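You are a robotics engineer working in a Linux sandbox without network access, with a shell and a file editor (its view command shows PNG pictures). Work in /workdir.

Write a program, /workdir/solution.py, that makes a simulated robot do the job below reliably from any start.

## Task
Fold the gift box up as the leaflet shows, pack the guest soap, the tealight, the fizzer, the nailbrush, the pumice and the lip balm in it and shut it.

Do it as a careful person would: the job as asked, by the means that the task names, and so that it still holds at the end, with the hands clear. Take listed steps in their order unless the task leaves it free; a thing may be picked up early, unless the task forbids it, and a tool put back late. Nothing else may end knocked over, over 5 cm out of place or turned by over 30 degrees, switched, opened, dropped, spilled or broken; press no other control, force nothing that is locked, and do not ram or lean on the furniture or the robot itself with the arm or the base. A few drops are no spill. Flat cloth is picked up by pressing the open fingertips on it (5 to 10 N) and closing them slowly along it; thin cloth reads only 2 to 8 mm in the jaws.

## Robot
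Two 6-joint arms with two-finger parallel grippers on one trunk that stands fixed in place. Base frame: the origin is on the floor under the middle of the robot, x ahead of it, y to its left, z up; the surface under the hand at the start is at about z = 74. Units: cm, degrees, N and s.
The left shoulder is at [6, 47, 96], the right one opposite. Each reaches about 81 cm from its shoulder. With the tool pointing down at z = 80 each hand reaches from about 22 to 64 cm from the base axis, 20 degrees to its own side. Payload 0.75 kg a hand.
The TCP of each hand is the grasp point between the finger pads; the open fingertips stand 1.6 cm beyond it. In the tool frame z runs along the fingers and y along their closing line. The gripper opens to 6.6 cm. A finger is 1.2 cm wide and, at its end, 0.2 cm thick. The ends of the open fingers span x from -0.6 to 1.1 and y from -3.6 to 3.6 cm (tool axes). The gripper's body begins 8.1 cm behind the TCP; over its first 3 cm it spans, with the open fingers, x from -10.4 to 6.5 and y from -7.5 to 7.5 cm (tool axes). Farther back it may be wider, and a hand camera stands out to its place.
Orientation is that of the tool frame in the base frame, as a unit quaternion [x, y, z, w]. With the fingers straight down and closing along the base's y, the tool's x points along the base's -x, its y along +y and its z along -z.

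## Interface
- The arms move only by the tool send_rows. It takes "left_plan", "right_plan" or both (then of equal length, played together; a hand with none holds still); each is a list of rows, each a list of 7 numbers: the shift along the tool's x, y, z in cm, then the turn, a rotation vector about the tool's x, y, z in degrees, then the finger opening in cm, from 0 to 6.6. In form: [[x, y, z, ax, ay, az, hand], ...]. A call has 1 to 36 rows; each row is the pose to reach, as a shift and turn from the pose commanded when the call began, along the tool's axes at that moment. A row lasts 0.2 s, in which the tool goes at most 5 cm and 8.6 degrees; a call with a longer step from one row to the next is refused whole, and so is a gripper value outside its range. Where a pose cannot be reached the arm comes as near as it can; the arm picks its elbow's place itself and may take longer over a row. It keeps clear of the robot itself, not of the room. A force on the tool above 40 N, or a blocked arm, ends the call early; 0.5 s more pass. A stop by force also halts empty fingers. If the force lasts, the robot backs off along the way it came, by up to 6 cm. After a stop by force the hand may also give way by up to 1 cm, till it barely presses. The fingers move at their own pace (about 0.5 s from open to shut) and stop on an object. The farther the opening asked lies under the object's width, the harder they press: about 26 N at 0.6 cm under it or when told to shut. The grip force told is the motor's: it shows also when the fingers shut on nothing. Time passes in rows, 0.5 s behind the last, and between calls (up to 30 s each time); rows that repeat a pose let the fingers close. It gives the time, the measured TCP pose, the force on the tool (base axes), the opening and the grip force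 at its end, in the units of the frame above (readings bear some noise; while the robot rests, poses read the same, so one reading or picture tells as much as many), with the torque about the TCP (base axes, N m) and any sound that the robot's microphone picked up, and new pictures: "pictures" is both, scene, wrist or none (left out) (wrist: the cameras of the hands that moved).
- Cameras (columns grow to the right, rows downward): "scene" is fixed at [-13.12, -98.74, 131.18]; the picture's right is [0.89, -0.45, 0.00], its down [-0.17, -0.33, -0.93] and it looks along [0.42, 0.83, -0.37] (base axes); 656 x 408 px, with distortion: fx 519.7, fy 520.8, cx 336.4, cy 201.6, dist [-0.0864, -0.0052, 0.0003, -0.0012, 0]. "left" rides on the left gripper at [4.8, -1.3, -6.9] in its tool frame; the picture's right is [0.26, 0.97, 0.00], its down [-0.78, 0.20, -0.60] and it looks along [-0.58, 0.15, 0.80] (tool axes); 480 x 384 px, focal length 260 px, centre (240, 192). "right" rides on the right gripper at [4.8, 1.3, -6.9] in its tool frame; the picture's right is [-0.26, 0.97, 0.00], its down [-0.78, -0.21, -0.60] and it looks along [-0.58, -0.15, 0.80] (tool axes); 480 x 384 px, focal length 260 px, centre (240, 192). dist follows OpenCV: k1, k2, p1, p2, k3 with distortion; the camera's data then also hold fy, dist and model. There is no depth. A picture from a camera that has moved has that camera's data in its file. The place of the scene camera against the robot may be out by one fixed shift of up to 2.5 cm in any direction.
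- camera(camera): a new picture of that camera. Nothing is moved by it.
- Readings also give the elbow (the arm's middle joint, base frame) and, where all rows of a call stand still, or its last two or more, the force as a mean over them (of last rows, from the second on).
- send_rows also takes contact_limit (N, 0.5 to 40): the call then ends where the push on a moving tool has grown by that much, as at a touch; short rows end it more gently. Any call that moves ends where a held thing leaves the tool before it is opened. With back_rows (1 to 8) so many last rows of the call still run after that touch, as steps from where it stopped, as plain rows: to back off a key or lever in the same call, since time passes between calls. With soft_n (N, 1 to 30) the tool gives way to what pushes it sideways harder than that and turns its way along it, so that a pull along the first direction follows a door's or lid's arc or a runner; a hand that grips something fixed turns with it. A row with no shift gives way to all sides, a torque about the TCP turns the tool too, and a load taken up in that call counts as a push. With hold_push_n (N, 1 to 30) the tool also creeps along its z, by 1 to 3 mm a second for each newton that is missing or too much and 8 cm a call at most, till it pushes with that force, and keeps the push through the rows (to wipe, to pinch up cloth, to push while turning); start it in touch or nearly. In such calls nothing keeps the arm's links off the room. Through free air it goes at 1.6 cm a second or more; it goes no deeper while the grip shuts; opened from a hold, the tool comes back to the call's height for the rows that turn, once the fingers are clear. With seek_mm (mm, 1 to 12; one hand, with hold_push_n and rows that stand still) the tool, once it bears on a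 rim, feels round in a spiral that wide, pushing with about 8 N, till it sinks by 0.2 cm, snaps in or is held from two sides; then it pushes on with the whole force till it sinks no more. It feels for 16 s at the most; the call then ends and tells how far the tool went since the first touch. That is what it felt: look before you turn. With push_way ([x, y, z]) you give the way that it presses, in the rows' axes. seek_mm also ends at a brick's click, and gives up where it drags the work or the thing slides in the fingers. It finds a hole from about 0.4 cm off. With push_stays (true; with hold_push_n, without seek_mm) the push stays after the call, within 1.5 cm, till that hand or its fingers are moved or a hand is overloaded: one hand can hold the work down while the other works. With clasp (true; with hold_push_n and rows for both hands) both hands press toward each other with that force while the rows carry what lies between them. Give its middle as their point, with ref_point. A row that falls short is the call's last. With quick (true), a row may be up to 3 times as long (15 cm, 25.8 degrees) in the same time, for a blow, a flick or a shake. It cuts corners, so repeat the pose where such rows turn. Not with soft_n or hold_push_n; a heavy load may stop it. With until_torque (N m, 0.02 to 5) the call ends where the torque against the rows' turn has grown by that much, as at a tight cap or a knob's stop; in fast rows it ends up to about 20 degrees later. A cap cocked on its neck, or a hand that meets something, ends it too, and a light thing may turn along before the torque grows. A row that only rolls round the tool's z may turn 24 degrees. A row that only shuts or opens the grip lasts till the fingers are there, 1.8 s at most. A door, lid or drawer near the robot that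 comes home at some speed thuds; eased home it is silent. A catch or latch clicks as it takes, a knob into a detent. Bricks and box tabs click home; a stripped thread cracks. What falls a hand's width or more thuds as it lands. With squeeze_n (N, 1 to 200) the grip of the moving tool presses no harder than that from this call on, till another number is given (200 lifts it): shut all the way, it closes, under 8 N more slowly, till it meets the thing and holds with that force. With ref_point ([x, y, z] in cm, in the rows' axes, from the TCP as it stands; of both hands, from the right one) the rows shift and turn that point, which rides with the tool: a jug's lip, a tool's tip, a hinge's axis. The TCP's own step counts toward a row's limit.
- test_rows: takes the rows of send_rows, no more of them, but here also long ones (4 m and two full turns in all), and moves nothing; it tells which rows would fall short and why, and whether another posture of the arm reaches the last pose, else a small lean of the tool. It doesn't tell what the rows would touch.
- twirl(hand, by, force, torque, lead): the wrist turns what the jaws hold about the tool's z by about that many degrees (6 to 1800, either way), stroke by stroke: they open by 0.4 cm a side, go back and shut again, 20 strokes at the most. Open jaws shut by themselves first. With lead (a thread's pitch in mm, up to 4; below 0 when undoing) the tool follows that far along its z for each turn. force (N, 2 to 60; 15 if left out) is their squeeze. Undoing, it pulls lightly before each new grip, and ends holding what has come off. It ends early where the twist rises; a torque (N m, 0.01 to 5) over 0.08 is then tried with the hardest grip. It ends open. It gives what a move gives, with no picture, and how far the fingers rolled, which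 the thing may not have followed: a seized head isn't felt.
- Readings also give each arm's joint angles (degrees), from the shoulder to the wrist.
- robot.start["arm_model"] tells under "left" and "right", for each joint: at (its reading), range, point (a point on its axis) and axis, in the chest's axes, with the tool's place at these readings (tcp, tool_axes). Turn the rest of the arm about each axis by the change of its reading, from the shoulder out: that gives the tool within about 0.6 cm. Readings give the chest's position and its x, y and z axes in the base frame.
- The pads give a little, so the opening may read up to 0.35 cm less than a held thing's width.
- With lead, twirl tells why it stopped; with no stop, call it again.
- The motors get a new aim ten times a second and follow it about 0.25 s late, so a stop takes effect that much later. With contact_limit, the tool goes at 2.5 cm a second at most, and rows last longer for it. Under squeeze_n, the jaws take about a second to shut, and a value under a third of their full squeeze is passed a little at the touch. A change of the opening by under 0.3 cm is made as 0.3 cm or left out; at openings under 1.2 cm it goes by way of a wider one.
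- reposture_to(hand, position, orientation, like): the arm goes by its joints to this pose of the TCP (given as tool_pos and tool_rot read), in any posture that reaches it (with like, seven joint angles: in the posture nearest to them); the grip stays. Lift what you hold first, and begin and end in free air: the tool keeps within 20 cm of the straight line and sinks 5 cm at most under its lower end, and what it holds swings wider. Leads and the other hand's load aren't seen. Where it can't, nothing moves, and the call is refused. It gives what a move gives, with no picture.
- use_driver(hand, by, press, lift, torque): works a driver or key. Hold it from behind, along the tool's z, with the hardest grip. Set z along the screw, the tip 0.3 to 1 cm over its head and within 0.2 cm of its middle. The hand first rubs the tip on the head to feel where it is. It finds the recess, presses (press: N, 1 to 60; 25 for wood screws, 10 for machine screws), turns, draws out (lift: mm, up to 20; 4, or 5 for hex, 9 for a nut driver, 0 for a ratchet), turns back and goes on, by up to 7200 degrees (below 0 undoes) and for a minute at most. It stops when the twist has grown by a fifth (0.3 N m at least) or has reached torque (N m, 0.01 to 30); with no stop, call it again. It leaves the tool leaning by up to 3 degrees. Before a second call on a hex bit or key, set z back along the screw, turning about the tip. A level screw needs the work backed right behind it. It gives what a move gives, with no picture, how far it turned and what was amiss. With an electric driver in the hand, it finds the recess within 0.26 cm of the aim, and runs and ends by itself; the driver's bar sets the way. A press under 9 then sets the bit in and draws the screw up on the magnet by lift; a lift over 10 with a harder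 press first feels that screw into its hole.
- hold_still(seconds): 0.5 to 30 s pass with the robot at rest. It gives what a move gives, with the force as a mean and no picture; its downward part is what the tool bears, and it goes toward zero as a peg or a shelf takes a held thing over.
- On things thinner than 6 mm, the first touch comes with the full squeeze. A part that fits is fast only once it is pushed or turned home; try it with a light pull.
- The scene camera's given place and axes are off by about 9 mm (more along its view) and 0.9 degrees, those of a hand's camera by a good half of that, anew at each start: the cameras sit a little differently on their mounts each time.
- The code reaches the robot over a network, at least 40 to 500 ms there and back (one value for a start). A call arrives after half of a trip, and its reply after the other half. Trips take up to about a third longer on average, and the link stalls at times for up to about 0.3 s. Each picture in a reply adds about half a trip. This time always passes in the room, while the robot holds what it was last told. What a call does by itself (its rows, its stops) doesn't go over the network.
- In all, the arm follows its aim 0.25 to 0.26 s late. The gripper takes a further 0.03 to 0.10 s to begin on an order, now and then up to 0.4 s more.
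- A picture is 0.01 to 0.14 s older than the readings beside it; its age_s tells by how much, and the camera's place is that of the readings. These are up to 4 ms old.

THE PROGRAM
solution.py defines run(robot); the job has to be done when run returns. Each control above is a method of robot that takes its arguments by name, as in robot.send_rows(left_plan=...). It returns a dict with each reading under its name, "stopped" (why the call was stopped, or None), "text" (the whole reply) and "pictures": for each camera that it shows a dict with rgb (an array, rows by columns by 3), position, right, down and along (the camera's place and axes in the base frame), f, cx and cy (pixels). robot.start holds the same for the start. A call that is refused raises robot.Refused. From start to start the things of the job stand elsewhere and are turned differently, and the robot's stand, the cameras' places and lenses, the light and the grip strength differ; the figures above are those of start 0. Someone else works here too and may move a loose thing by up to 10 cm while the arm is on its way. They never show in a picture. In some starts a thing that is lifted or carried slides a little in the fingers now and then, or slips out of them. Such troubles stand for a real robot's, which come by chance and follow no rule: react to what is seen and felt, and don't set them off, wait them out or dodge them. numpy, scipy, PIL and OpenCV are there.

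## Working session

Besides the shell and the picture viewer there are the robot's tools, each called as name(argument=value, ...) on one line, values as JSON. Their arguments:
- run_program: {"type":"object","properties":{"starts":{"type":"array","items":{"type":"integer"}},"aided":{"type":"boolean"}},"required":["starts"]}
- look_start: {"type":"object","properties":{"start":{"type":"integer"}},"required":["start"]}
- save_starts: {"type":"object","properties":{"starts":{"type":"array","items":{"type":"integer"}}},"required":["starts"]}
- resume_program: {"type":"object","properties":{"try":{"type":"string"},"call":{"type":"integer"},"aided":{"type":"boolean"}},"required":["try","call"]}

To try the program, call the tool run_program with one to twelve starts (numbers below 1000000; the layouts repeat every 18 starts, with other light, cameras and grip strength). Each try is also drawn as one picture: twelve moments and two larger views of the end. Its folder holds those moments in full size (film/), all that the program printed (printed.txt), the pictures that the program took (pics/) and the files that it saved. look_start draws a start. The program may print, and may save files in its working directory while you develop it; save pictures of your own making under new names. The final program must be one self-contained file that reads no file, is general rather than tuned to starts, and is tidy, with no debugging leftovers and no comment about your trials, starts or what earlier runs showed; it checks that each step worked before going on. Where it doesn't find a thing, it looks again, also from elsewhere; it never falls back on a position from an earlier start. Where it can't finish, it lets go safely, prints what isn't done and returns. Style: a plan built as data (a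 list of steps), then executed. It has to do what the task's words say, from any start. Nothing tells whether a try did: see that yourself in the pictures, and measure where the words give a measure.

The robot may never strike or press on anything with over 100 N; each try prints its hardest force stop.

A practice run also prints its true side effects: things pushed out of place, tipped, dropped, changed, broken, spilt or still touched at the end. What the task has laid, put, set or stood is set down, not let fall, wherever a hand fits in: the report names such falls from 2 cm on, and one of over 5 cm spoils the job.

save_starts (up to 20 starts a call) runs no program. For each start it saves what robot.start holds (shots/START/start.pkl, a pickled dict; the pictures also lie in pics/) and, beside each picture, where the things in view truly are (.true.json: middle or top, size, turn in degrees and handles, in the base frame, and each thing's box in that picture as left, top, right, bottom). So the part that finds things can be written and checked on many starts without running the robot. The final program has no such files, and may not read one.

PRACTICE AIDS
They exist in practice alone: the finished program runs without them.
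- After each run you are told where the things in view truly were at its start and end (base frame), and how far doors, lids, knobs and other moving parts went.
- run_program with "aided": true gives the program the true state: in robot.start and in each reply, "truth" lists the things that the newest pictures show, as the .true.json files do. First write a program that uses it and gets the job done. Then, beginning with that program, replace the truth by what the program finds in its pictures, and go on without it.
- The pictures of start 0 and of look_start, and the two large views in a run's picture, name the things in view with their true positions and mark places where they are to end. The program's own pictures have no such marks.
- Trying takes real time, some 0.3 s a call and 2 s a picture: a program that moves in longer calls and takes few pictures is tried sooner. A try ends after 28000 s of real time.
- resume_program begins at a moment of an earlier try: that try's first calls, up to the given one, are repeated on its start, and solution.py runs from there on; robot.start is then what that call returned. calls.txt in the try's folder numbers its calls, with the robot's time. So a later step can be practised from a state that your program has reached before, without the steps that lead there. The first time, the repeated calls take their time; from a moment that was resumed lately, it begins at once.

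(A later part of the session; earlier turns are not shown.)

View /workdir/v/scenes0.png

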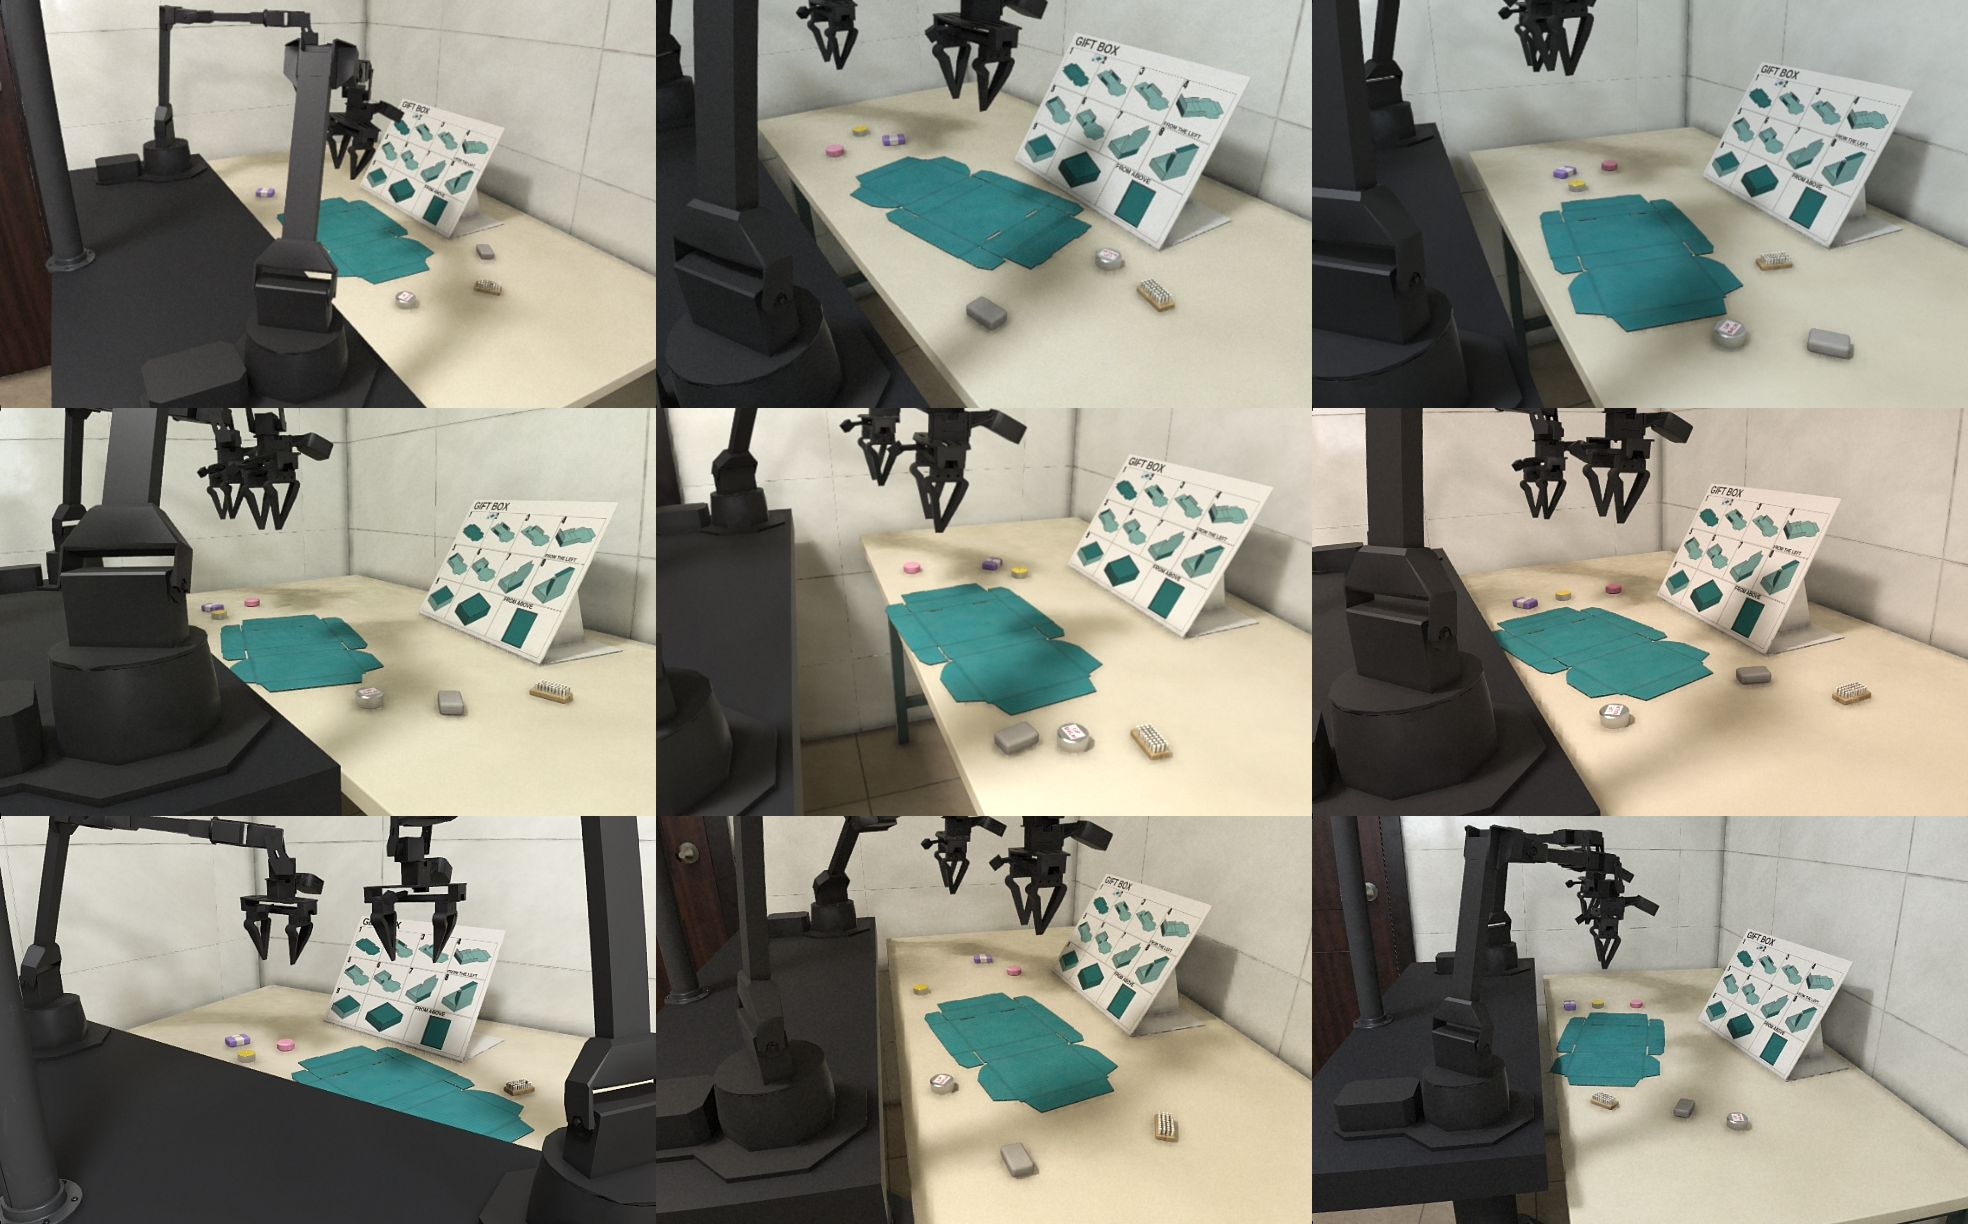

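View /workdir/v/scenes1.png

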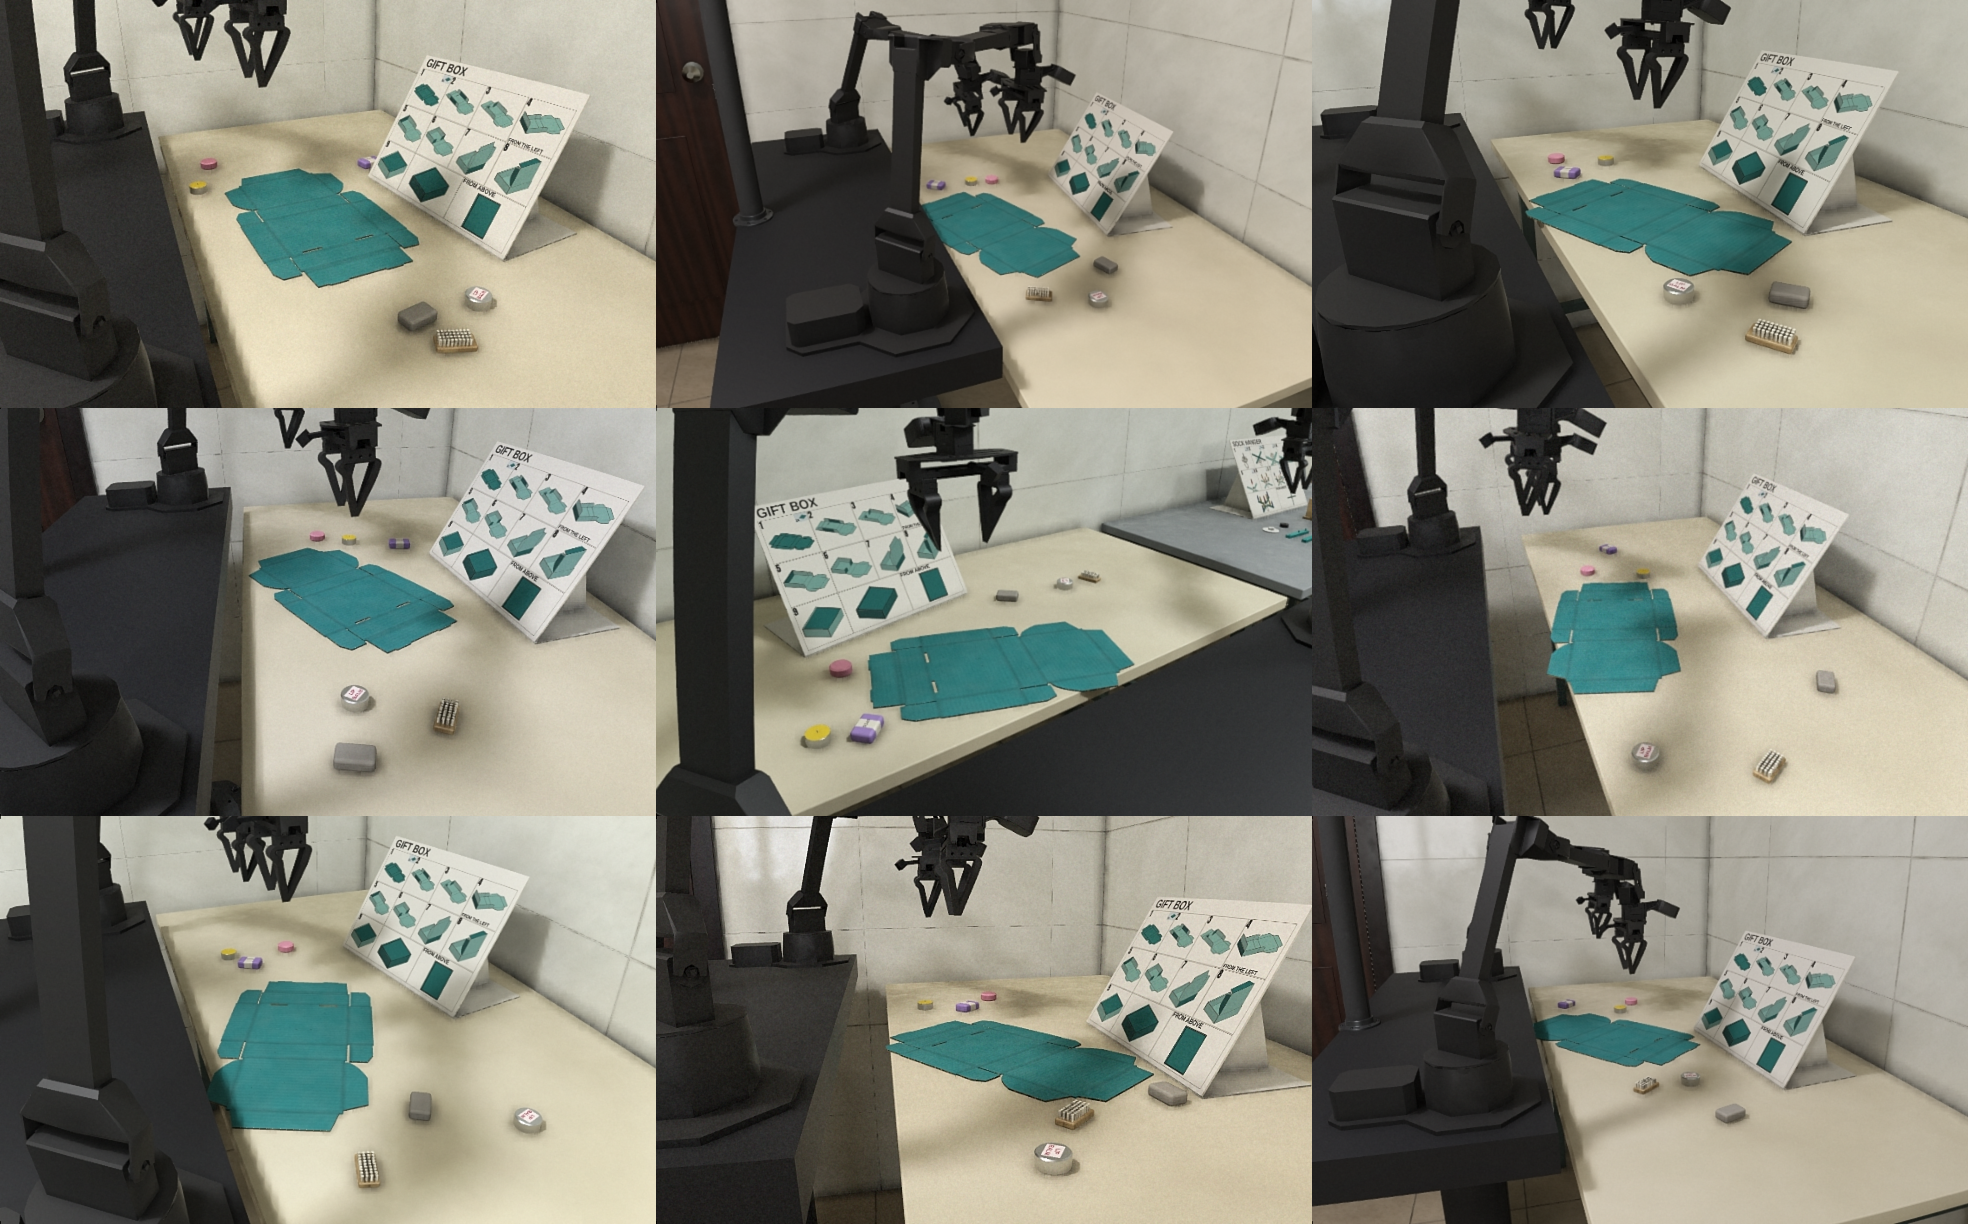

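```bash
cd /workdir; python3 -c "
import json,pickle
for i in range(18):
    T={}
    for c in ['scene','left','right']:
        for t in json.load(open(f'shots/{i}/pics/000_{c}.true.json'))['things']: T[t['name']]=t
    d=pickle.load(open(f'shots/{i}/start.pkl','rb'))
    b=T['gift box']
    print(i,'box',b['centre'],b['size'],b['yaw'],'L',d['left_tool_pos'],'R',d['right_tool_pos'],d['chest position'], d['pictures']['scene']['position'])
    print('    ',[(n[:5],T[n]['centre'][:2],T[n]['yaw']) for n in ['guest soap','tealight','fizzer','nailbrush','pumice','lip balm'] if n in T])
    print('    ',[T[n]['size'] for n in ['guest soap','tealight','fizzer','nailbrush','pumice','lip balm'] if n in T],[n for n in T if not n.startswith('gift') and n not in ['guest soap','tealight','fizzer','nailbrush','pumice','lip balm']])
"
```

```text
0 box [42.5, 11.0, 74.1] [18.3, 14.8, 0.3] 179.0 L [42.21, 31.91, 104.22] R [34.39, -7.43, 96.32] [-0.0, 0.01, 96.01] [-13.12 -98.74 131.18]
     [('guest', [32.1, 39.8], -34.0), ('teali', [49.9, 47.4], -75.0), ('fizze', [41.1, 34.4], 77.0), ('nailb', [54.8, -31.2], 130.0), ('pumic', [64.9, -18.9], -116.0), ('lip b', [36.8, -27.8], 26.0)]
     [[5.2, 3.5, 1.8], [3.8, 3.8, 1.6], [4.0, 4.0, 1.8], [5.4, 2.8, 1.9], [5.0, 3.2, 1.8], [4.0, 4.0, 1.8]] []
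1 box [49.9, -15.3, 74.1] [18.3, 14.8, 0.3] 14.0 L [34.0, 9.65, 99.32] R [41.84, -24.6, 99.52] [-0.0, -0.01, 95.99] [  5.78 -85.17 121.86]
     [('guest', [50.5, 25.0], -20.0), ('teali', [46.1, 35.4], 77.0), ('fizze', [36.5, 26.5], -120.0), ('nailb', [55.9, -49.7], -102.0), ('pumic', [34.2, -39.6], -78.0), ('lip b', [56.6, -39.7], 109.0)]
     [[5.2, 3.5, 1.8], [3.8, 3.8, 1.6], [4.0, 4.0, 1.8], [5.4, 2.8, 1.9], [5.0, 3.2, 1.8], [4.0, 4.0, 1.8]] []
2 box [44.0, -4.9, 74.1] [18.3, 14.8, 0.3] 172.0 L [33.75, 10.5, 103.65] R [30.67, -17.61, 106.41] [-0.01, -0.01, 96.01] [ 10.87 -86.72 115.19]
     [('guest', [44.0, 30.3], -146.0), ('teali', [43.7, 20.1], 145.0), ('fizze', [55.6, 30.8], -121.0), ('nailb', [61.4, -27.0], 167.0), ('pumic', [54.0, -47.4], -47.0), ('lip b', [44.0, -40.2], 29.0)]
     [[5.2, 3.5, 1.8], [3.8, 3.8, 1.6], [4.0, 4.0, 1.8], [5.4, 2.8, 1.9], [5.0, 3.2, 1.8], [4.0, 4.0, 1.8]] []
3 box [42.8, 4.8, 74.1] [18.3, 14.8, 0.3] 164.0 L [36.69, 20.05, 99.36] R [33.56, -10.68, 98.76] [-0.0, -0.0, 96.0] [  2.24 -89.99 105.12]
     [('guest', [36.6, 38.4], -63.0), ('teali', [35.7, 29.9], 30.0), ('fizze', [47.4, 38.9], -8.0), ('nailb', [60.4, -45.5], 103.0), ('pumic', [45.9, -40.6], 53.0), ('lip b', [37.7, -33.1], -5.0)]
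     [[5.2, 3.5, 1.8], [3.8, 3.8, 1.6], [4.0, 4.0, 1.8], [5.4, 2.8, 1.9], [5.0, 3.2, 1.8], [4.0, 4.0, 1.8]] []
4 box [48.7, -5.1, 74.1] [18.3, 14.8, 0.3] -174.0 L [34.99, 4.58, 100.41] R [38.67, -22.07, 98.89] [0.0, 0.01, 96.01] [ 23.73 -87.26 116.47]
     [('guest', [62.9, 22.5], 46.0), ('teali', [66.6, 14.6], -96.0), ('fizze', [43.8, 25.6], 82.0), ('nailb', [58.7, -47.1], 85.0), ('pumic', [43.1, -41.0], 12.0), ('lip b', [49.7, -43.4], -87.0)]
     [[5.2, 3.5, 1.8], [3.8, 3.8, 1.6], [4.0, 4.0, 1.8], [5.4, 2.8, 1.9], [5.0, 3.2, 1.8], [4.0, 4.0, 1.8]] []
5 box [35.9, 0.7, 74.1] [18.3, 14.8, 0.3] -166.0 L [33.94, 9.67, 97.13] R [35.92, -21.25, 100.57] [-0.01, -0.01, 95.99] [  8.03 -92.22 111.02]
     [('guest', [31.9, 25.0], 123.0), ('teali', [41.6, 26.9], -153.0), ('fizze', [54.6, 26.5], 27.0), ('nailb', [63.1, -43.4], -1.0), ('pumic', [54.2, -31.5], -18.0), ('lip b', [29.9, -33.2], 54.0)]
     [[5.2, 3.5, 1.8], [3.8, 3.8, 1.6], [4.0, 4.0, 1.8], [5.4, 2.8, 1.9], [5.0, 3.2, 1.8], [4.0, 4.0, 1.8]] []
6 box [43.5, -3.2, 74.1] [18.3, 14.8, 0.3] 159.0 L [32.89, 12.98, 99.28] R [32.43, -13.99, 102.23] [-0.0, -0.0, 95.99] [-37.52 -48.67 116.07]
     [('guest', [43.2, 35.1], -23.0), ('teali', [37.2, 26.5], -85.0), ('fizze', [47.0, 23.7], -148.0), ('nailb', [53.0, -27.4], -34.0), ('lip b', [25.8, -35.6], 25.0)]
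     [[5.2, 3.5, 1.8], [3.8, 3.8, 1.6], [4.0, 4.0, 1.8], [5.4, 2.8, 1.9], [4.0, 4.0, 1.8]] []
7 box [42.9, -10.2, 74.1] [18.3, 14.8, 0.3] -169.0 L [35.14, 3.0, 102.44] R [42.47, -31.8, 102.5] [0.0, 0.01, 96.0] [ 22.11 -96.93 119.99]
     [('guest', [48.2, 33.7], -3.0), ('teali', [28.0, 13.8], -135.0), ('fizze', [54.5, 21.5], -2.0), ('nailb', [58.4, -49.4], 61.0), ('pumic', [34.9, -50.9], -84.0), ('lip b', [27.6, -30.3], 52.0)]
     [[5.2, 3.5, 1.8], [3.8, 3.8, 1.6], [4.0, 4.0, 1.8], [5.4, 2.8, 1.9], [5.0, 3.2, 1.8], [4.0, 4.0, 1.8]] []
8 box [37.6, 5.9, 74.1] [18.3, 14.8, 0.3] 166.0 L [32.31, 14.38, 104.58] R [32.84, -13.03, 99.84] [0.0, 0.0, 95.99] [  16.66 -124.8   127.32]
     [('guest', [27.7, 30.7], 89.0), ('teali', [36.4, 30.5], -51.0), ('fizze', [48.4, 28.8], 172.0), ('nailb', [30.0, -31.1], -46.0), ('pumic', [45.1, -37.0], 58.0), ('lip b', [53.5, -43.9], 80.0)]
     [[5.2, 3.5, 1.8], [3.8, 3.8, 1.6], [4.0, 4.0, 1.8], [5.4, 2.8, 1.9], [5.0, 3.2, 1.8], [4.0, 4.0, 1.8]] []
9 box [44.5, -4.4, 74.1] [18.3, 14.8, 0.3] 3.0 L [27.31, 9.59, 106.31] R [30.75, -17.43, 106.74] [0.01, 0.0, 95.99] [ 13.84 -83.43 120.68]
     [('guest', [66.4, 21.2], 10.0), ('teali', [25.5, 22.1], 41.0), ('fizze', [30.2, 35.8], -24.0), ('nailb', [48.6, -41.5], -21.0), ('pumic', [46.7, -35.0], 10.0), ('lip b', [56.9, -35.1], 30.0)]
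     [[5.2, 3.5, 1.8], [3.8, 3.8, 1.6], [4.0, 4.0, 1.8], [5.4, 2.8, 1.9], [5.0, 3.2, 1.8], [4.0, 4.0, 1.8]] []
10 box [33.7, -1.3, 74.1] [18.3, 14.8, 0.3] -160.0 L [34.23, 8.52, 97.63] R [35.86, -21.43, 104.64] [-0.01, -0.01, 96.01] [  -6.56 -117.23  137.21]
     [('guest', [29.0, 24.0], 144.0), ('teali', [40.0, 23.4], 177.0), ('fizze', [46.4, 22.3], -62.0), ('nailb', [34.4, -38.4], -28.0), ('pumic', [53.3, -33.5], -71.0), ('lip b', [44.8, -44.4], -175.0)]
     [[5.2, 3.5, 1.8], [3.8, 3.8, 1.6], [4.0, 4.0, 1.8], [5.4, 2.8, 1.9], [5.0, 3.2, 1.8], [4.0, 4.0, 1.8]] []
11 box [40.6, -0.1, 74.1] [18.3, 14.8, 0.3] -154.0 L [32.37, 14.31, 103.37] R [38.51, -15.9, 97.76] [0.01, 0.01, 96.01] [  8.78 -82.66 111.54]
     [('guest', [36.4, 24.0], 142.0), ('teali', [47.5, 29.8], 31.0), ('fizze', [37.1, 36.1], 37.0), ('nailb', [40.8, -44.1], 126.0), ('pumic', [48.2, -37.9], 135.0), ('lip b', [35.6, -31.2], -57.0)]
     [[5.2, 3.5, 1.8], [3.8, 3.8, 1.6], [4.0, 4.0, 1.8], [5.4, 2.8, 1.9], [5.0, 3.2, 1.8], [4.0, 4.0, 1.8]] []
12 box [43.9, 0.7, 74.1] [18.3, 14.8, 0.3] 27.0 L [32.15, 14.74, 103.41] R [37.15, -18.94, 99.87] [-0.01, -0.01, 96.0] [ 24.57 -79.76 118.56]
     [('guest', [59.8, 27.6], -12.0), ('teali', [47.8, 32.7], -120.0), ('fizze', [40.1, 36.8], 67.0), ('nailb', [47.6, -35.4], -120.0), ('pumic', [34.0, -40.3], 164.0), ('lip b', [36.2, -29.7], 48.0)]
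     [[5.2, 3.5, 1.8], [3.8, 3.8, 1.6], [4.0, 4.0, 1.8], [5.4, 2.8, 1.9], [5.0, 3.2, 1.8], [4.0, 4.0, 1.8]] []
13 box [47.9, 3.4, 74.1] [18.3, 14.8, 0.3] 160.0 L [33.06, 12.7, 104.56] R [32.02, -72.15, 101.77] [-0.01, -0.01, 96.01] [-20.3   44.62 124.68]
     [('guest', [40.4, 25.6], -45.0), ('teali', [42.7, 32.4], 81.0), ('fizze', [59.2, 23.1], 1.0), ('nailb', [66.3, -44.6], 17.0), ('pumic', [68.4, -20.2], 47.0), ('lip b', [66.2, -36.1], 142.0)]
     [[5.2, 3.5, 1.8], [3.8, 3.8, 1.6], [4.0, 4.0, 1.8], [5.4, 2.8, 1.9], [5.0, 3.2, 1.8], [4.0, 4.0, 1.8]] []
14 box [45.6, 9.4, 74.1] [18.3, 14.8, 0.3] 164.0 L [32.29, 14.38, 100.23] R [26.57, -11.43, 107.35] [-0.01, 0.0, 96.0] [ 20.3  -81.14 125.  ]
     [('guest', [55.0, 50.1], -63.0), ('teali', [59.1, 28.1], 160.0), ('fizze', [45.0, 35.1], -40.0), ('nailb', [53.5, -43.6], 31.0), ('pumic', [74.4, -30.0], -125.0), ('lip b', [37.3, -35.9], 52.0)]
     [[5.2, 3.5, 1.8], [3.8, 3.8, 1.6], [4.0, 4.0, 1.8], [5.4, 2.8, 1.9], [5.0, 3.2, 1.8], [4.0, 4.0, 1.8]] []
15 box [39.7, 0.5, 74.1] [18.3, 14.8, 0.3] 155.0 L [33.36, 11.69, 101.86] R [32.01, -14.91, 106.02] [0.01, 0.0, 96.0] [ 13.03 -81.96 125.22]
     [('guest', [37.5, 29.7], 149.0), ('teali', [34.0, 36.6], 114.0), ('fizze', [48.4, 35.9], 45.0), ('nailb', [35.1, -38.5], 71.0), ('pumic', [47.9, -30.3], -123.0), ('lip b', [60.8, -39.3], -165.0)]
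     [[5.2, 3.5, 1.8], [3.8, 3.8, 1.6], [4.0, 4.0, 1.8], [5.4, 2.8, 1.9], [5.0, 3.2, 1.8], [4.0, 4.0, 1.8]] []
16 box [42.5, -7.0, 74.1] [18.3, 14.8, 0.3] -145.0 L [34.25, 8.46, 98.55] R [35.5, -21.96, 100.05] [-0.0, -0.02, 95.99] [ 24.36 -95.75 103.23]
     [('guest', [44.1, 22.3], -138.0), ('teali', [34.6, 26.3], -81.0), ('fizze', [51.4, 32.5], -140.0), ('nailb', [47.4, -39.9], 39.0), ('pumic', [62.2, -36.7], -79.0), ('lip b', [41.1, -49.8], -123.0)]
     [[5.2, 3.5, 1.8], [3.8, 3.8, 1.6], [4.0, 4.0, 1.8], [5.4, 2.8, 1.9], [5.0, 3.2, 1.8], [4.0, 4.0, 1.8]] []
17 box [41.2, 0.0, 74.1] [18.3, 14.8, 0.3] 38.0 L [37.9, 17.52, 99.98] R [39.22, -13.81, 96.54] [-0.0, -0.01, 96.0] [  11.69 -123.13  120.38]
     [('guest', [30.8, 36.6], 43.0), ('teali', [45.9, 26.2], 11.0), ('fizze', [51.4, 34.4], -141.0), ('nailb', [38.4, -30.1], 36.0), ('pumic', [49.7, -46.2], -162.0), ('lip b', [48.0, -29.7], -10.0)]
     [[5.2, 3.5, 1.8], [3.8, 3.8, 1.6], [4.0, 4.0, 1.8], [5.4, 2.8, 1.9], [5.0, 3.2, 1.8], [4.0, 4.0, 1.8]] []
```

```bash
cd /workdir; mkdir -p dev; cat > dev/lib0.py <<'EOF'
import numpy as np, cv2, pickle, time
from scipy.spatial.transform import Rotation as Rot, Slerp

def unit(v):
    v=np.asarray(v,float); return v/np.linalg.norm(v)
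def frame(z,y):
    z=unit(z); y=np.asarray(y,float); y=unit(y-z*(y@z)); return np.column_stack([np.cross(y,z),y,z])

class Bot:
    def __init__(s,robot):
        s.r=robot; s.last=robot.start
        s.cmd={h:s.meas(h) for h in ('left','right')}
        s.open={h:6.6 for h in ('left','right')}
    def meas(s,h):
        return np.array(s.last[h+'_tool_pos'],float),Rot.from_quat(s.last[h+'_tool_rot']).as_matrix()
    def go(s,h,p,R,o=None,step=3.0,**kw):
        p0,R0=s.cmd[h]; p=np.array(p,float)
        rv=Rot.from_matrix(R0.T@R).as_rotvec(degrees=True)
        n=int(max(1,np.ceil(np.linalg.norm(p-p0)/step),np.ceil(np.linalg.norm(rv)/7)))
        if o is not None: s.open[h]=o
        rows=[list(R0.T@(p-p0)*(i+1)/n)+list(rv*(i+1)/n)+[s.open[h]] for i in range(n)]
        rows=[[float(x) for x in r] for r in rows]
        s.last=s.r.send_rows(**{h+'_plan':rows},**kw)
        s.cmd[h]=(p,R)
        pm,Rm=s.meas(h)
        print(h,'cmd',p.round(2),'err',(pm-p).round(2),Rot.from_matrix(Rm@R.T).as_rotvec(degrees=True).round(1),s.last['stopped'])
        return s.last
EOF
cat dev/lib0.py > solution.py; cat >> solution.py <<'EOF'
def run(robot):
    b=Bot(robot)
    D=frame([0,0,-1],[0,1,0])
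    r=b.go('left',[35,40,104],D)
    print(r['text'])
    # camera look
    def tilt(a,yaw=0): return Rot.from_euler('z',yaw,degrees=True).as_matrix()@Rot.from_euler('y',a,degrees=True).as_matrix()@D
    for p,a,yw in [([45,0,100],-10,0),([52,8,96],-20,0),([52,-2,96],-20,0),([36,10,100],30,0),([36,-8,100],30,0),([33,10,108],25,0)]:
        r=b.go('right',p,tilt(a,yw),pictures='both')
        print(r['text'])
    print(robot.test_rows(right_plan=[[0,0,30,0,0,0,3],[0,0,30,0,80,0,3]]))
    print(robot.camera(camera='right').keys())
EOF
```

```text
(no output)
```

run_program(starts=[0], aided=true)

```text
start 0: the program ran to its end; ended at 12 s after 9 calls; force stops 0; side effects: none; picture: runs/002_start0/film.png
truly, at the start (base frame, cm): gift box middle [42.5, 11.0, 74.1], turned 179.0 degrees; guest soap middle [32.1, 39.8, 74.9], turned -34.0 degrees; gift box inside top [42.5, 10.8, 74.3], turned 179.0 degrees; tealight middle [49.9, 47.4, 74.8], turned -75.0 degrees; fizzer middle [41.1, 34.4, 74.9], turned 77.0 degrees; nailbrush middle [54.8, -31.2, 74.9], turned 130.0 degrees; pumice middle [64.9, -18.9, 74.9], turned -116.0 degrees; lip balm middle [36.8, -27.8, 74.9], turned 26.0 degrees; gift box right lid wing middle [31.8, -8.2, 74.1], turned to 0.0 degrees (shut 90.0, open 0.0); gift box lid middle [42.3, -8.0, 74.1], turned to 0.0 degrees (shut 90.0, open 0.0); gift box right back ear middle [30.9, 1.5, 74.1], turned to 0.0 degrees (shut 90.0, open 0.0); gift box lid flap middle [42.1, -16.8, 74.1], turned to 0.0 degrees (shut 90.0, open 0.0); gift box back wall middle [42.4, 1.2, 74.1], turned to -0.0 degrees (shut 90.0, open 0.0); gift box left lid wing middle [52.7, -8.5, 74.1], turned to 0.0 degrees (shut 90.0, open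 0.0); gift box right side middle [31.0, 11.2, 74.1], turned to 0.0 degrees (shut 90.0, open 0.0); gift box inner wall middle [42.7, 26.1, 74.1], turned to 0.0 degrees (shut 90.0, open 0.0)
truly, at the end (base frame, cm): gift box middle [42.5, 11.0, 74.1], turned 179.0 degrees; guest soap middle [32.1, 39.8, 74.9], turned -34.0 degrees; gift box inside top [42.5, 10.8, 74.3], turned 179.0 degrees; tealight middle [49.9, 47.4, 74.8], turned -75.0 degrees; fizzer middle [41.1, 34.4, 74.9], turned 77.0 degrees; nailbrush middle [54.8, -31.2, 74.9], turned 130.0 degrees; pumice middle [64.9, -18.9, 74.9], turned -116.0 degrees; lip balm middle [36.8, -27.8, 74.9], turned 26.0 degrees; gift box inner wall middle [42.7, 26.1, 74.1], turned to 0.0 degrees (shut 90.0, open 0.0); gift box wall top middle [42.7, 23.5, 74.1], turned to -0.0 degrees (shut 90.0, open 0.0); gift box right front ear middle [31.2, 21.2, 74.1], turned to -0.0 degrees (shut 90.0, open 0.0); gift box front wall middle [42.7, 20.8, 74.1], turned to -0.0 degrees (shut 90.0, open 0.0); gift box right lid wing middle [31.8, -8.2, 74.1], turned to 0.0 degrees (shut 90.0, open 0.0); gift box right back ear middle [30.9, 1.5, 74.1], turned to 0.0 degrees (shut 90.0, open 0.0); gift box lid middle [42.3, -8.0, 74.1], turned to 0.0 degrees (shut 90.0, open 0.0); gift box left front ear middle [54.2, 20.8, 74.1], turned to -0.0 degrees (shut 90.0, open 0.0)
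truly, parts that move: gift box right lid wing turns from 90 (shut) to 0 (open) degrees: 0 at the start, 0 to 0 on the way, 0 at the end; gift box lid turns from 90 (shut) to 0 (open) degrees: 0 at the start, 0 to 0 on the way, 0 at the end; gift box right back ear turns from 90 (shut) to 0 (open) degrees: 0 at the start, 0 to 0 on the way, 0 at the end; gift box lid flap turns from 90 (shut) to 0 (open) degrees: 0 at the start, 0 to 0 on the way, 0 at the end; gift box back wall turns from 90 (shut) to 0 (open) degrees: -0 at the start, -0 to -0 on the way, -0 at the end; gift box left lid wing turns from 90 (shut) to 0 (open) degrees: 0 at the start, 0 to 0 on the way, 0 at the end; gift box right side turns from 90 (shut) to 0 (open) degrees: 0 at the start, 0 to 0 on the way, 0 at the end; gift box inner wall turns from 90 (shut) to 0 (open) degrees: 0 at the start, 0 to 0 on the way, 0 at the end
entre': [32.1, 39.8, 74.9], 'size': [5.2, 3.5, 1.8], 'yaw': -34.0, 'tilt': 0, 'foot_top_z': [74.0, 75.8]}, {'name': 'gift box inside', 'top': [42.5, 10.8, 74.3], 'size': [15.6, 11.1], 'yaw': 179.0}, {'name': 'tealight', 'centre': [49.9, 47.4, 74.8], 'size': [3.8, 3.8, 1.6], 'yaw': -75.0, 'tilt': 0, 'foot_top_z': [74.0, 75.6]}, {'name': 'fizzer', 'centre': [41.1, 34.4, 74.9], 'size': [4.0, 4.0, 1.8], 'yaw': 77.0, 'tilt': 0, 'foot_top_z': [74.0, 75.8]}, {'name': 'nailbrush', 'centre': [54.8, -31.2, 74.9], 'size': [5.4, 2.8, 1.9], 'yaw': 130.0, 'tilt': 0, 'foot_top_z': [74.0, 75.9]}, {'name': 'pumice', 'centre': [64.9, -18.9, 74.9], 'size': [5.0, 3.2, 1.8], 'yaw': -116.0, 'tilt': 0, 'foot_top_z': [74.0, 75.8]}, {'name': 'lip balm', 'centre': [36.8, -27.8, 74.9], 'size': [4.0, 4.0, 1.8], 'yaw': 26.0, 'tilt': 0, 'foot_top_z': [74.0, 75.8]}, {'name': 'gift box inner wall', 'centre':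 [42.7, 26.1, 74.1], 'handles': [[42.8, 27.6, 74.1]], 'moves': 'turns', 'axis': [1.0, -0.01, 0.0], 'pivot': [42.7, 23.8, 74.1], 'now': 0.0, 'shut_open': [90.0, 0.0]}, {'name': 'gift box wall top', 'centre': [42.7, 23.5, 74.1], 'moves': 'turns', 'axis': [1.0, -0.01, 0.0], 'pivot': [42.7, 23.1, 74.1], 'now': -0.0, 'shut_open': [90.0, 0.0]}, {'name': 'gift box right front ear', 'centre': [31.2, 21.2, 74.1], 'handles': [[31.6, 23.4, 74.1]], 'moves': 'turns', 'axis': [1.0, -0.01, 0.0], 'pivot': [31.1, 18.2, 74.1], 'now': -0.0, 'shut_open': [90.0, 0.0]}, {'name': 'gift box front wall', 'centre': [42.7, 20.8, 74.1], 'moves': 'turns', 'axis': [1.0, -0.01, 0.0], 'pivot': [42.6, 18.4, 74.1], 'now': -0.0, 'shut_open': [90.0, 0.0]}, {'name': 'gift box right lid wing', 'centre': [31.8, -8.2, 74.1], 'handles': [[30.4, -9.2, 74.1]], 'moves': 'turns', 'axis': [0.01, 1.0, 0.0], 'pivot': [33.6, -7.9, 74.1], 'now': 0.0, 'shut_open': [90.0, 0.0]}, {'name': 'gift box right back ear', 'centre': [30.9, 1.5, 74.1], 'handles': [[31.3, -0.6, 74.1]], 'moves': 'turns', 'axis': [-1.0, 0.01, 0.0], 'pivot': [30.9, 4.1, 74.1], 'now': 0.0, 'shut_open': [90.0, 0.0]}, {'name': 'gift box lid', 'centre': [42.3, -8.0, 74.1], 'moves': 'turns', 'axis': [-1.0, 0.01, 0.0], 'pivot': [42.4, -1.1, 74.1], 'now': 0.0, 'shut_open': [90.0, 0.0]}, {'name': 'gift box left front ear', 'centre': [54.2, 20.8, 74.1], 'handles': [[53.2, 23.1, 74.1]], 'moves': 'turns', 'axis': [1.0, -0.01, 0.0], 'pivot': [54.2, 17.9, 74.1], 'now': -0.0, 'shut_open': [90.0, 0.0]}], 'pictures': {}}
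dict_keys(['stopped', 'text', 'taken', 'truth', 'pictures'])
```

```bash
cd /workdir; ls -R runs/002_start0; cut -c1-600 runs/002_start0/printed.txt | head -60; cat runs/002_start0/calls.txt | cut -c1-300; python3 -c "
from PIL import Image
import glob
fs=sorted(glob.glob('runs/002_start0/pics/*right.png'))
W=Image.new('RGB',(480*4,384*2))
for i,f in enumerate(fs[:8]): W.paste(Image.open(f),(480*(i%4),384*(i//4)))
W.save('v/a.png')"
```

```text
runs/002_start0:
calls.txt
film
film.png
pics
printed.txt
solution.py

runs/002_start0/film:
00_0s.png
01_3s.png
02_3s.png
03_4s.png
04_6s.png
05_6s.png
06_8s.png
07_8s.png
08_10s.png
09_12s.png
10_12s.png
11_12s.png

runs/002_start0/pics:
000_left.json
000_left.png
000_right.json
000_right.png
000_scene.json
000_scene.png
002_right.json
002_right.png
002_scene.json
002_scene.png
003_right.json
003_right.png
003_scene.json
003_scene.png
004_right.json
004_right.png
004_scene.json
004_scene.png
005_right.json
005_right.png
005_scene.json
005_scene.png
006_right.json
006_right.png
006_scene.json
006_scene.png
007_right.json
007_right.png
007_scene.json
007_scene.png
009_right.json
009_right.png
left cmd [ 35.  40. 104.] err [ 0.18 -0.22  0.17] [ 0.   0.2 -0.1] None
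time: 1.4
left_tool_pos: [35.18, 39.78, 104.17]
left_tool_rot: [0.001, 1.0, 0.0, -0.002]
left_wrist_force: [7.0, -3.5, 4.2]
left_wrist_torque: [-0.04, 0.07, 0.13]
left_opening: 6.6
left_finger_force: 0.0
left_joint angles: [13.9, -10.8, 0.0, 105.4, 0.0, 85.5, 13.8]
left_elbow: [6.21, 46.89, 126.6]
right_tool_pos: [34.37, -7.41, 96.31]
right_tool_rot: [-0.003, 1.0, -0.01, -0.007]
right_wrist_force: [2.1, 2.1, -0.1]
right_wrist_torque: [-0.06, -0.04, -0.01]
right_opening: 6.6
right_finger_force: 0.1
right_joint angles: [54.4, 28.1, 0.0, 68.3, 0.0, 85.0, 54.0]
right_elbow: [17.31, -31.2, 119.69]
left joints allow a turn about the tool's z of: [180.0, -160.0]
chest position: [-0.0, 0.01, 96.01]
chest axes: [[1.0, 0.0, 0.0], [0.0, 1.0, 0.0], [0.0, 0.0, 1.0]]
right cmd [ 45.   0. 100.] err [-3.3  -2.01 -0.83] [-0.2  3.2  0.2] None
time: 2.9
left_tool_pos: [35.1, 39.81, 104.16]
left_tool_rot: [0.001, 1.0, 0.001, -0.002]
left_wrist_force: [7.7, -2.8, 2.2]
left_wrist_torque: [0.0, 0.12, 0.12]
left_opening: 6.6
left_finger_force: 0.1
left_joint angles: [13.9, -10.9, 0.0, 105.6, 0.0, 85.5, 13.8]
left_elbow: [6.09, 46.99, 126.62]
right_tool_pos: [41.7, -2.01, 99.17]
right_tool_rot: [-0.002, 0.998, -0.002, 0.059]
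right_wrist_force: [-4.1, -4.0, -1.1]
right_wrist_torque: [0.09, 0.06, -0.06]
right_opening: 6.6
right_finger_force: 0.1
right_joint angles: [53.5, 54.8, 0.0, 14.6, -5.7, 106.6, 51.4]
right_elbow: [22.58, -24.51, 108.4]
right hand out of reach, approached as far as the arm can: row 4 (row 4: the arm is stretched; short by 1.3 cm and 1.0 degrees)
right joints allow a turn about the tool's z of: [120.0, -220.0]
chest position: [-0.0, 0.01, 96.01]
chest axes: [[1.0, 0.0, 0.0], [0.0, 1.0, 0.0], [0.0, 0.0, 1.0]]
right cmd [52.  8. 96.] err [-10.21 -10.02   2.9 ] [-0.4 13.1  0.2] None
time: 3.9
left_tool_pos: [35.09, 39.81, 104.15]
left_tool_rot: [0.001, 1.0, 0.001, -0.002]
left_wrist_force: [6.2, -2.2, 1.7]
left_wrist_torque: [-0.03, 0.1, 0.12]
left_opening: 6.6
left_finger_force: 0.1
left_joint angles: [13.9, -11.0, 0.0, 105.7, 0.0, 85.5, 13.8]
left_elbow: [6.09, 46.99, 126.62]
right_tool_pos: [41.79, -2.02, 98.9]
right_tool_rot: [-0.002, 0.998, -0.003, 0.06]
right_wrist_force: [-4.3, -4.1, 1.1]
right_wrist_torque: [0.1, 0.02, -0.08]
right_opening: 6.6
right_finger_force: 0.1
right_joint angles: [53.5, 55.5, 0.0, 13.6, -5.9, 107.0, 51.3]
1 1.4 s send_rows
2 2.9 s send_rows
3 3.9 s send_rows
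4 5.5 s send_rows
5 7.5 s send_rows
6 9.7 s send_rows
7 11.9 s send_rows
8 12.2 s test_rows
9 12.3 s camera
```

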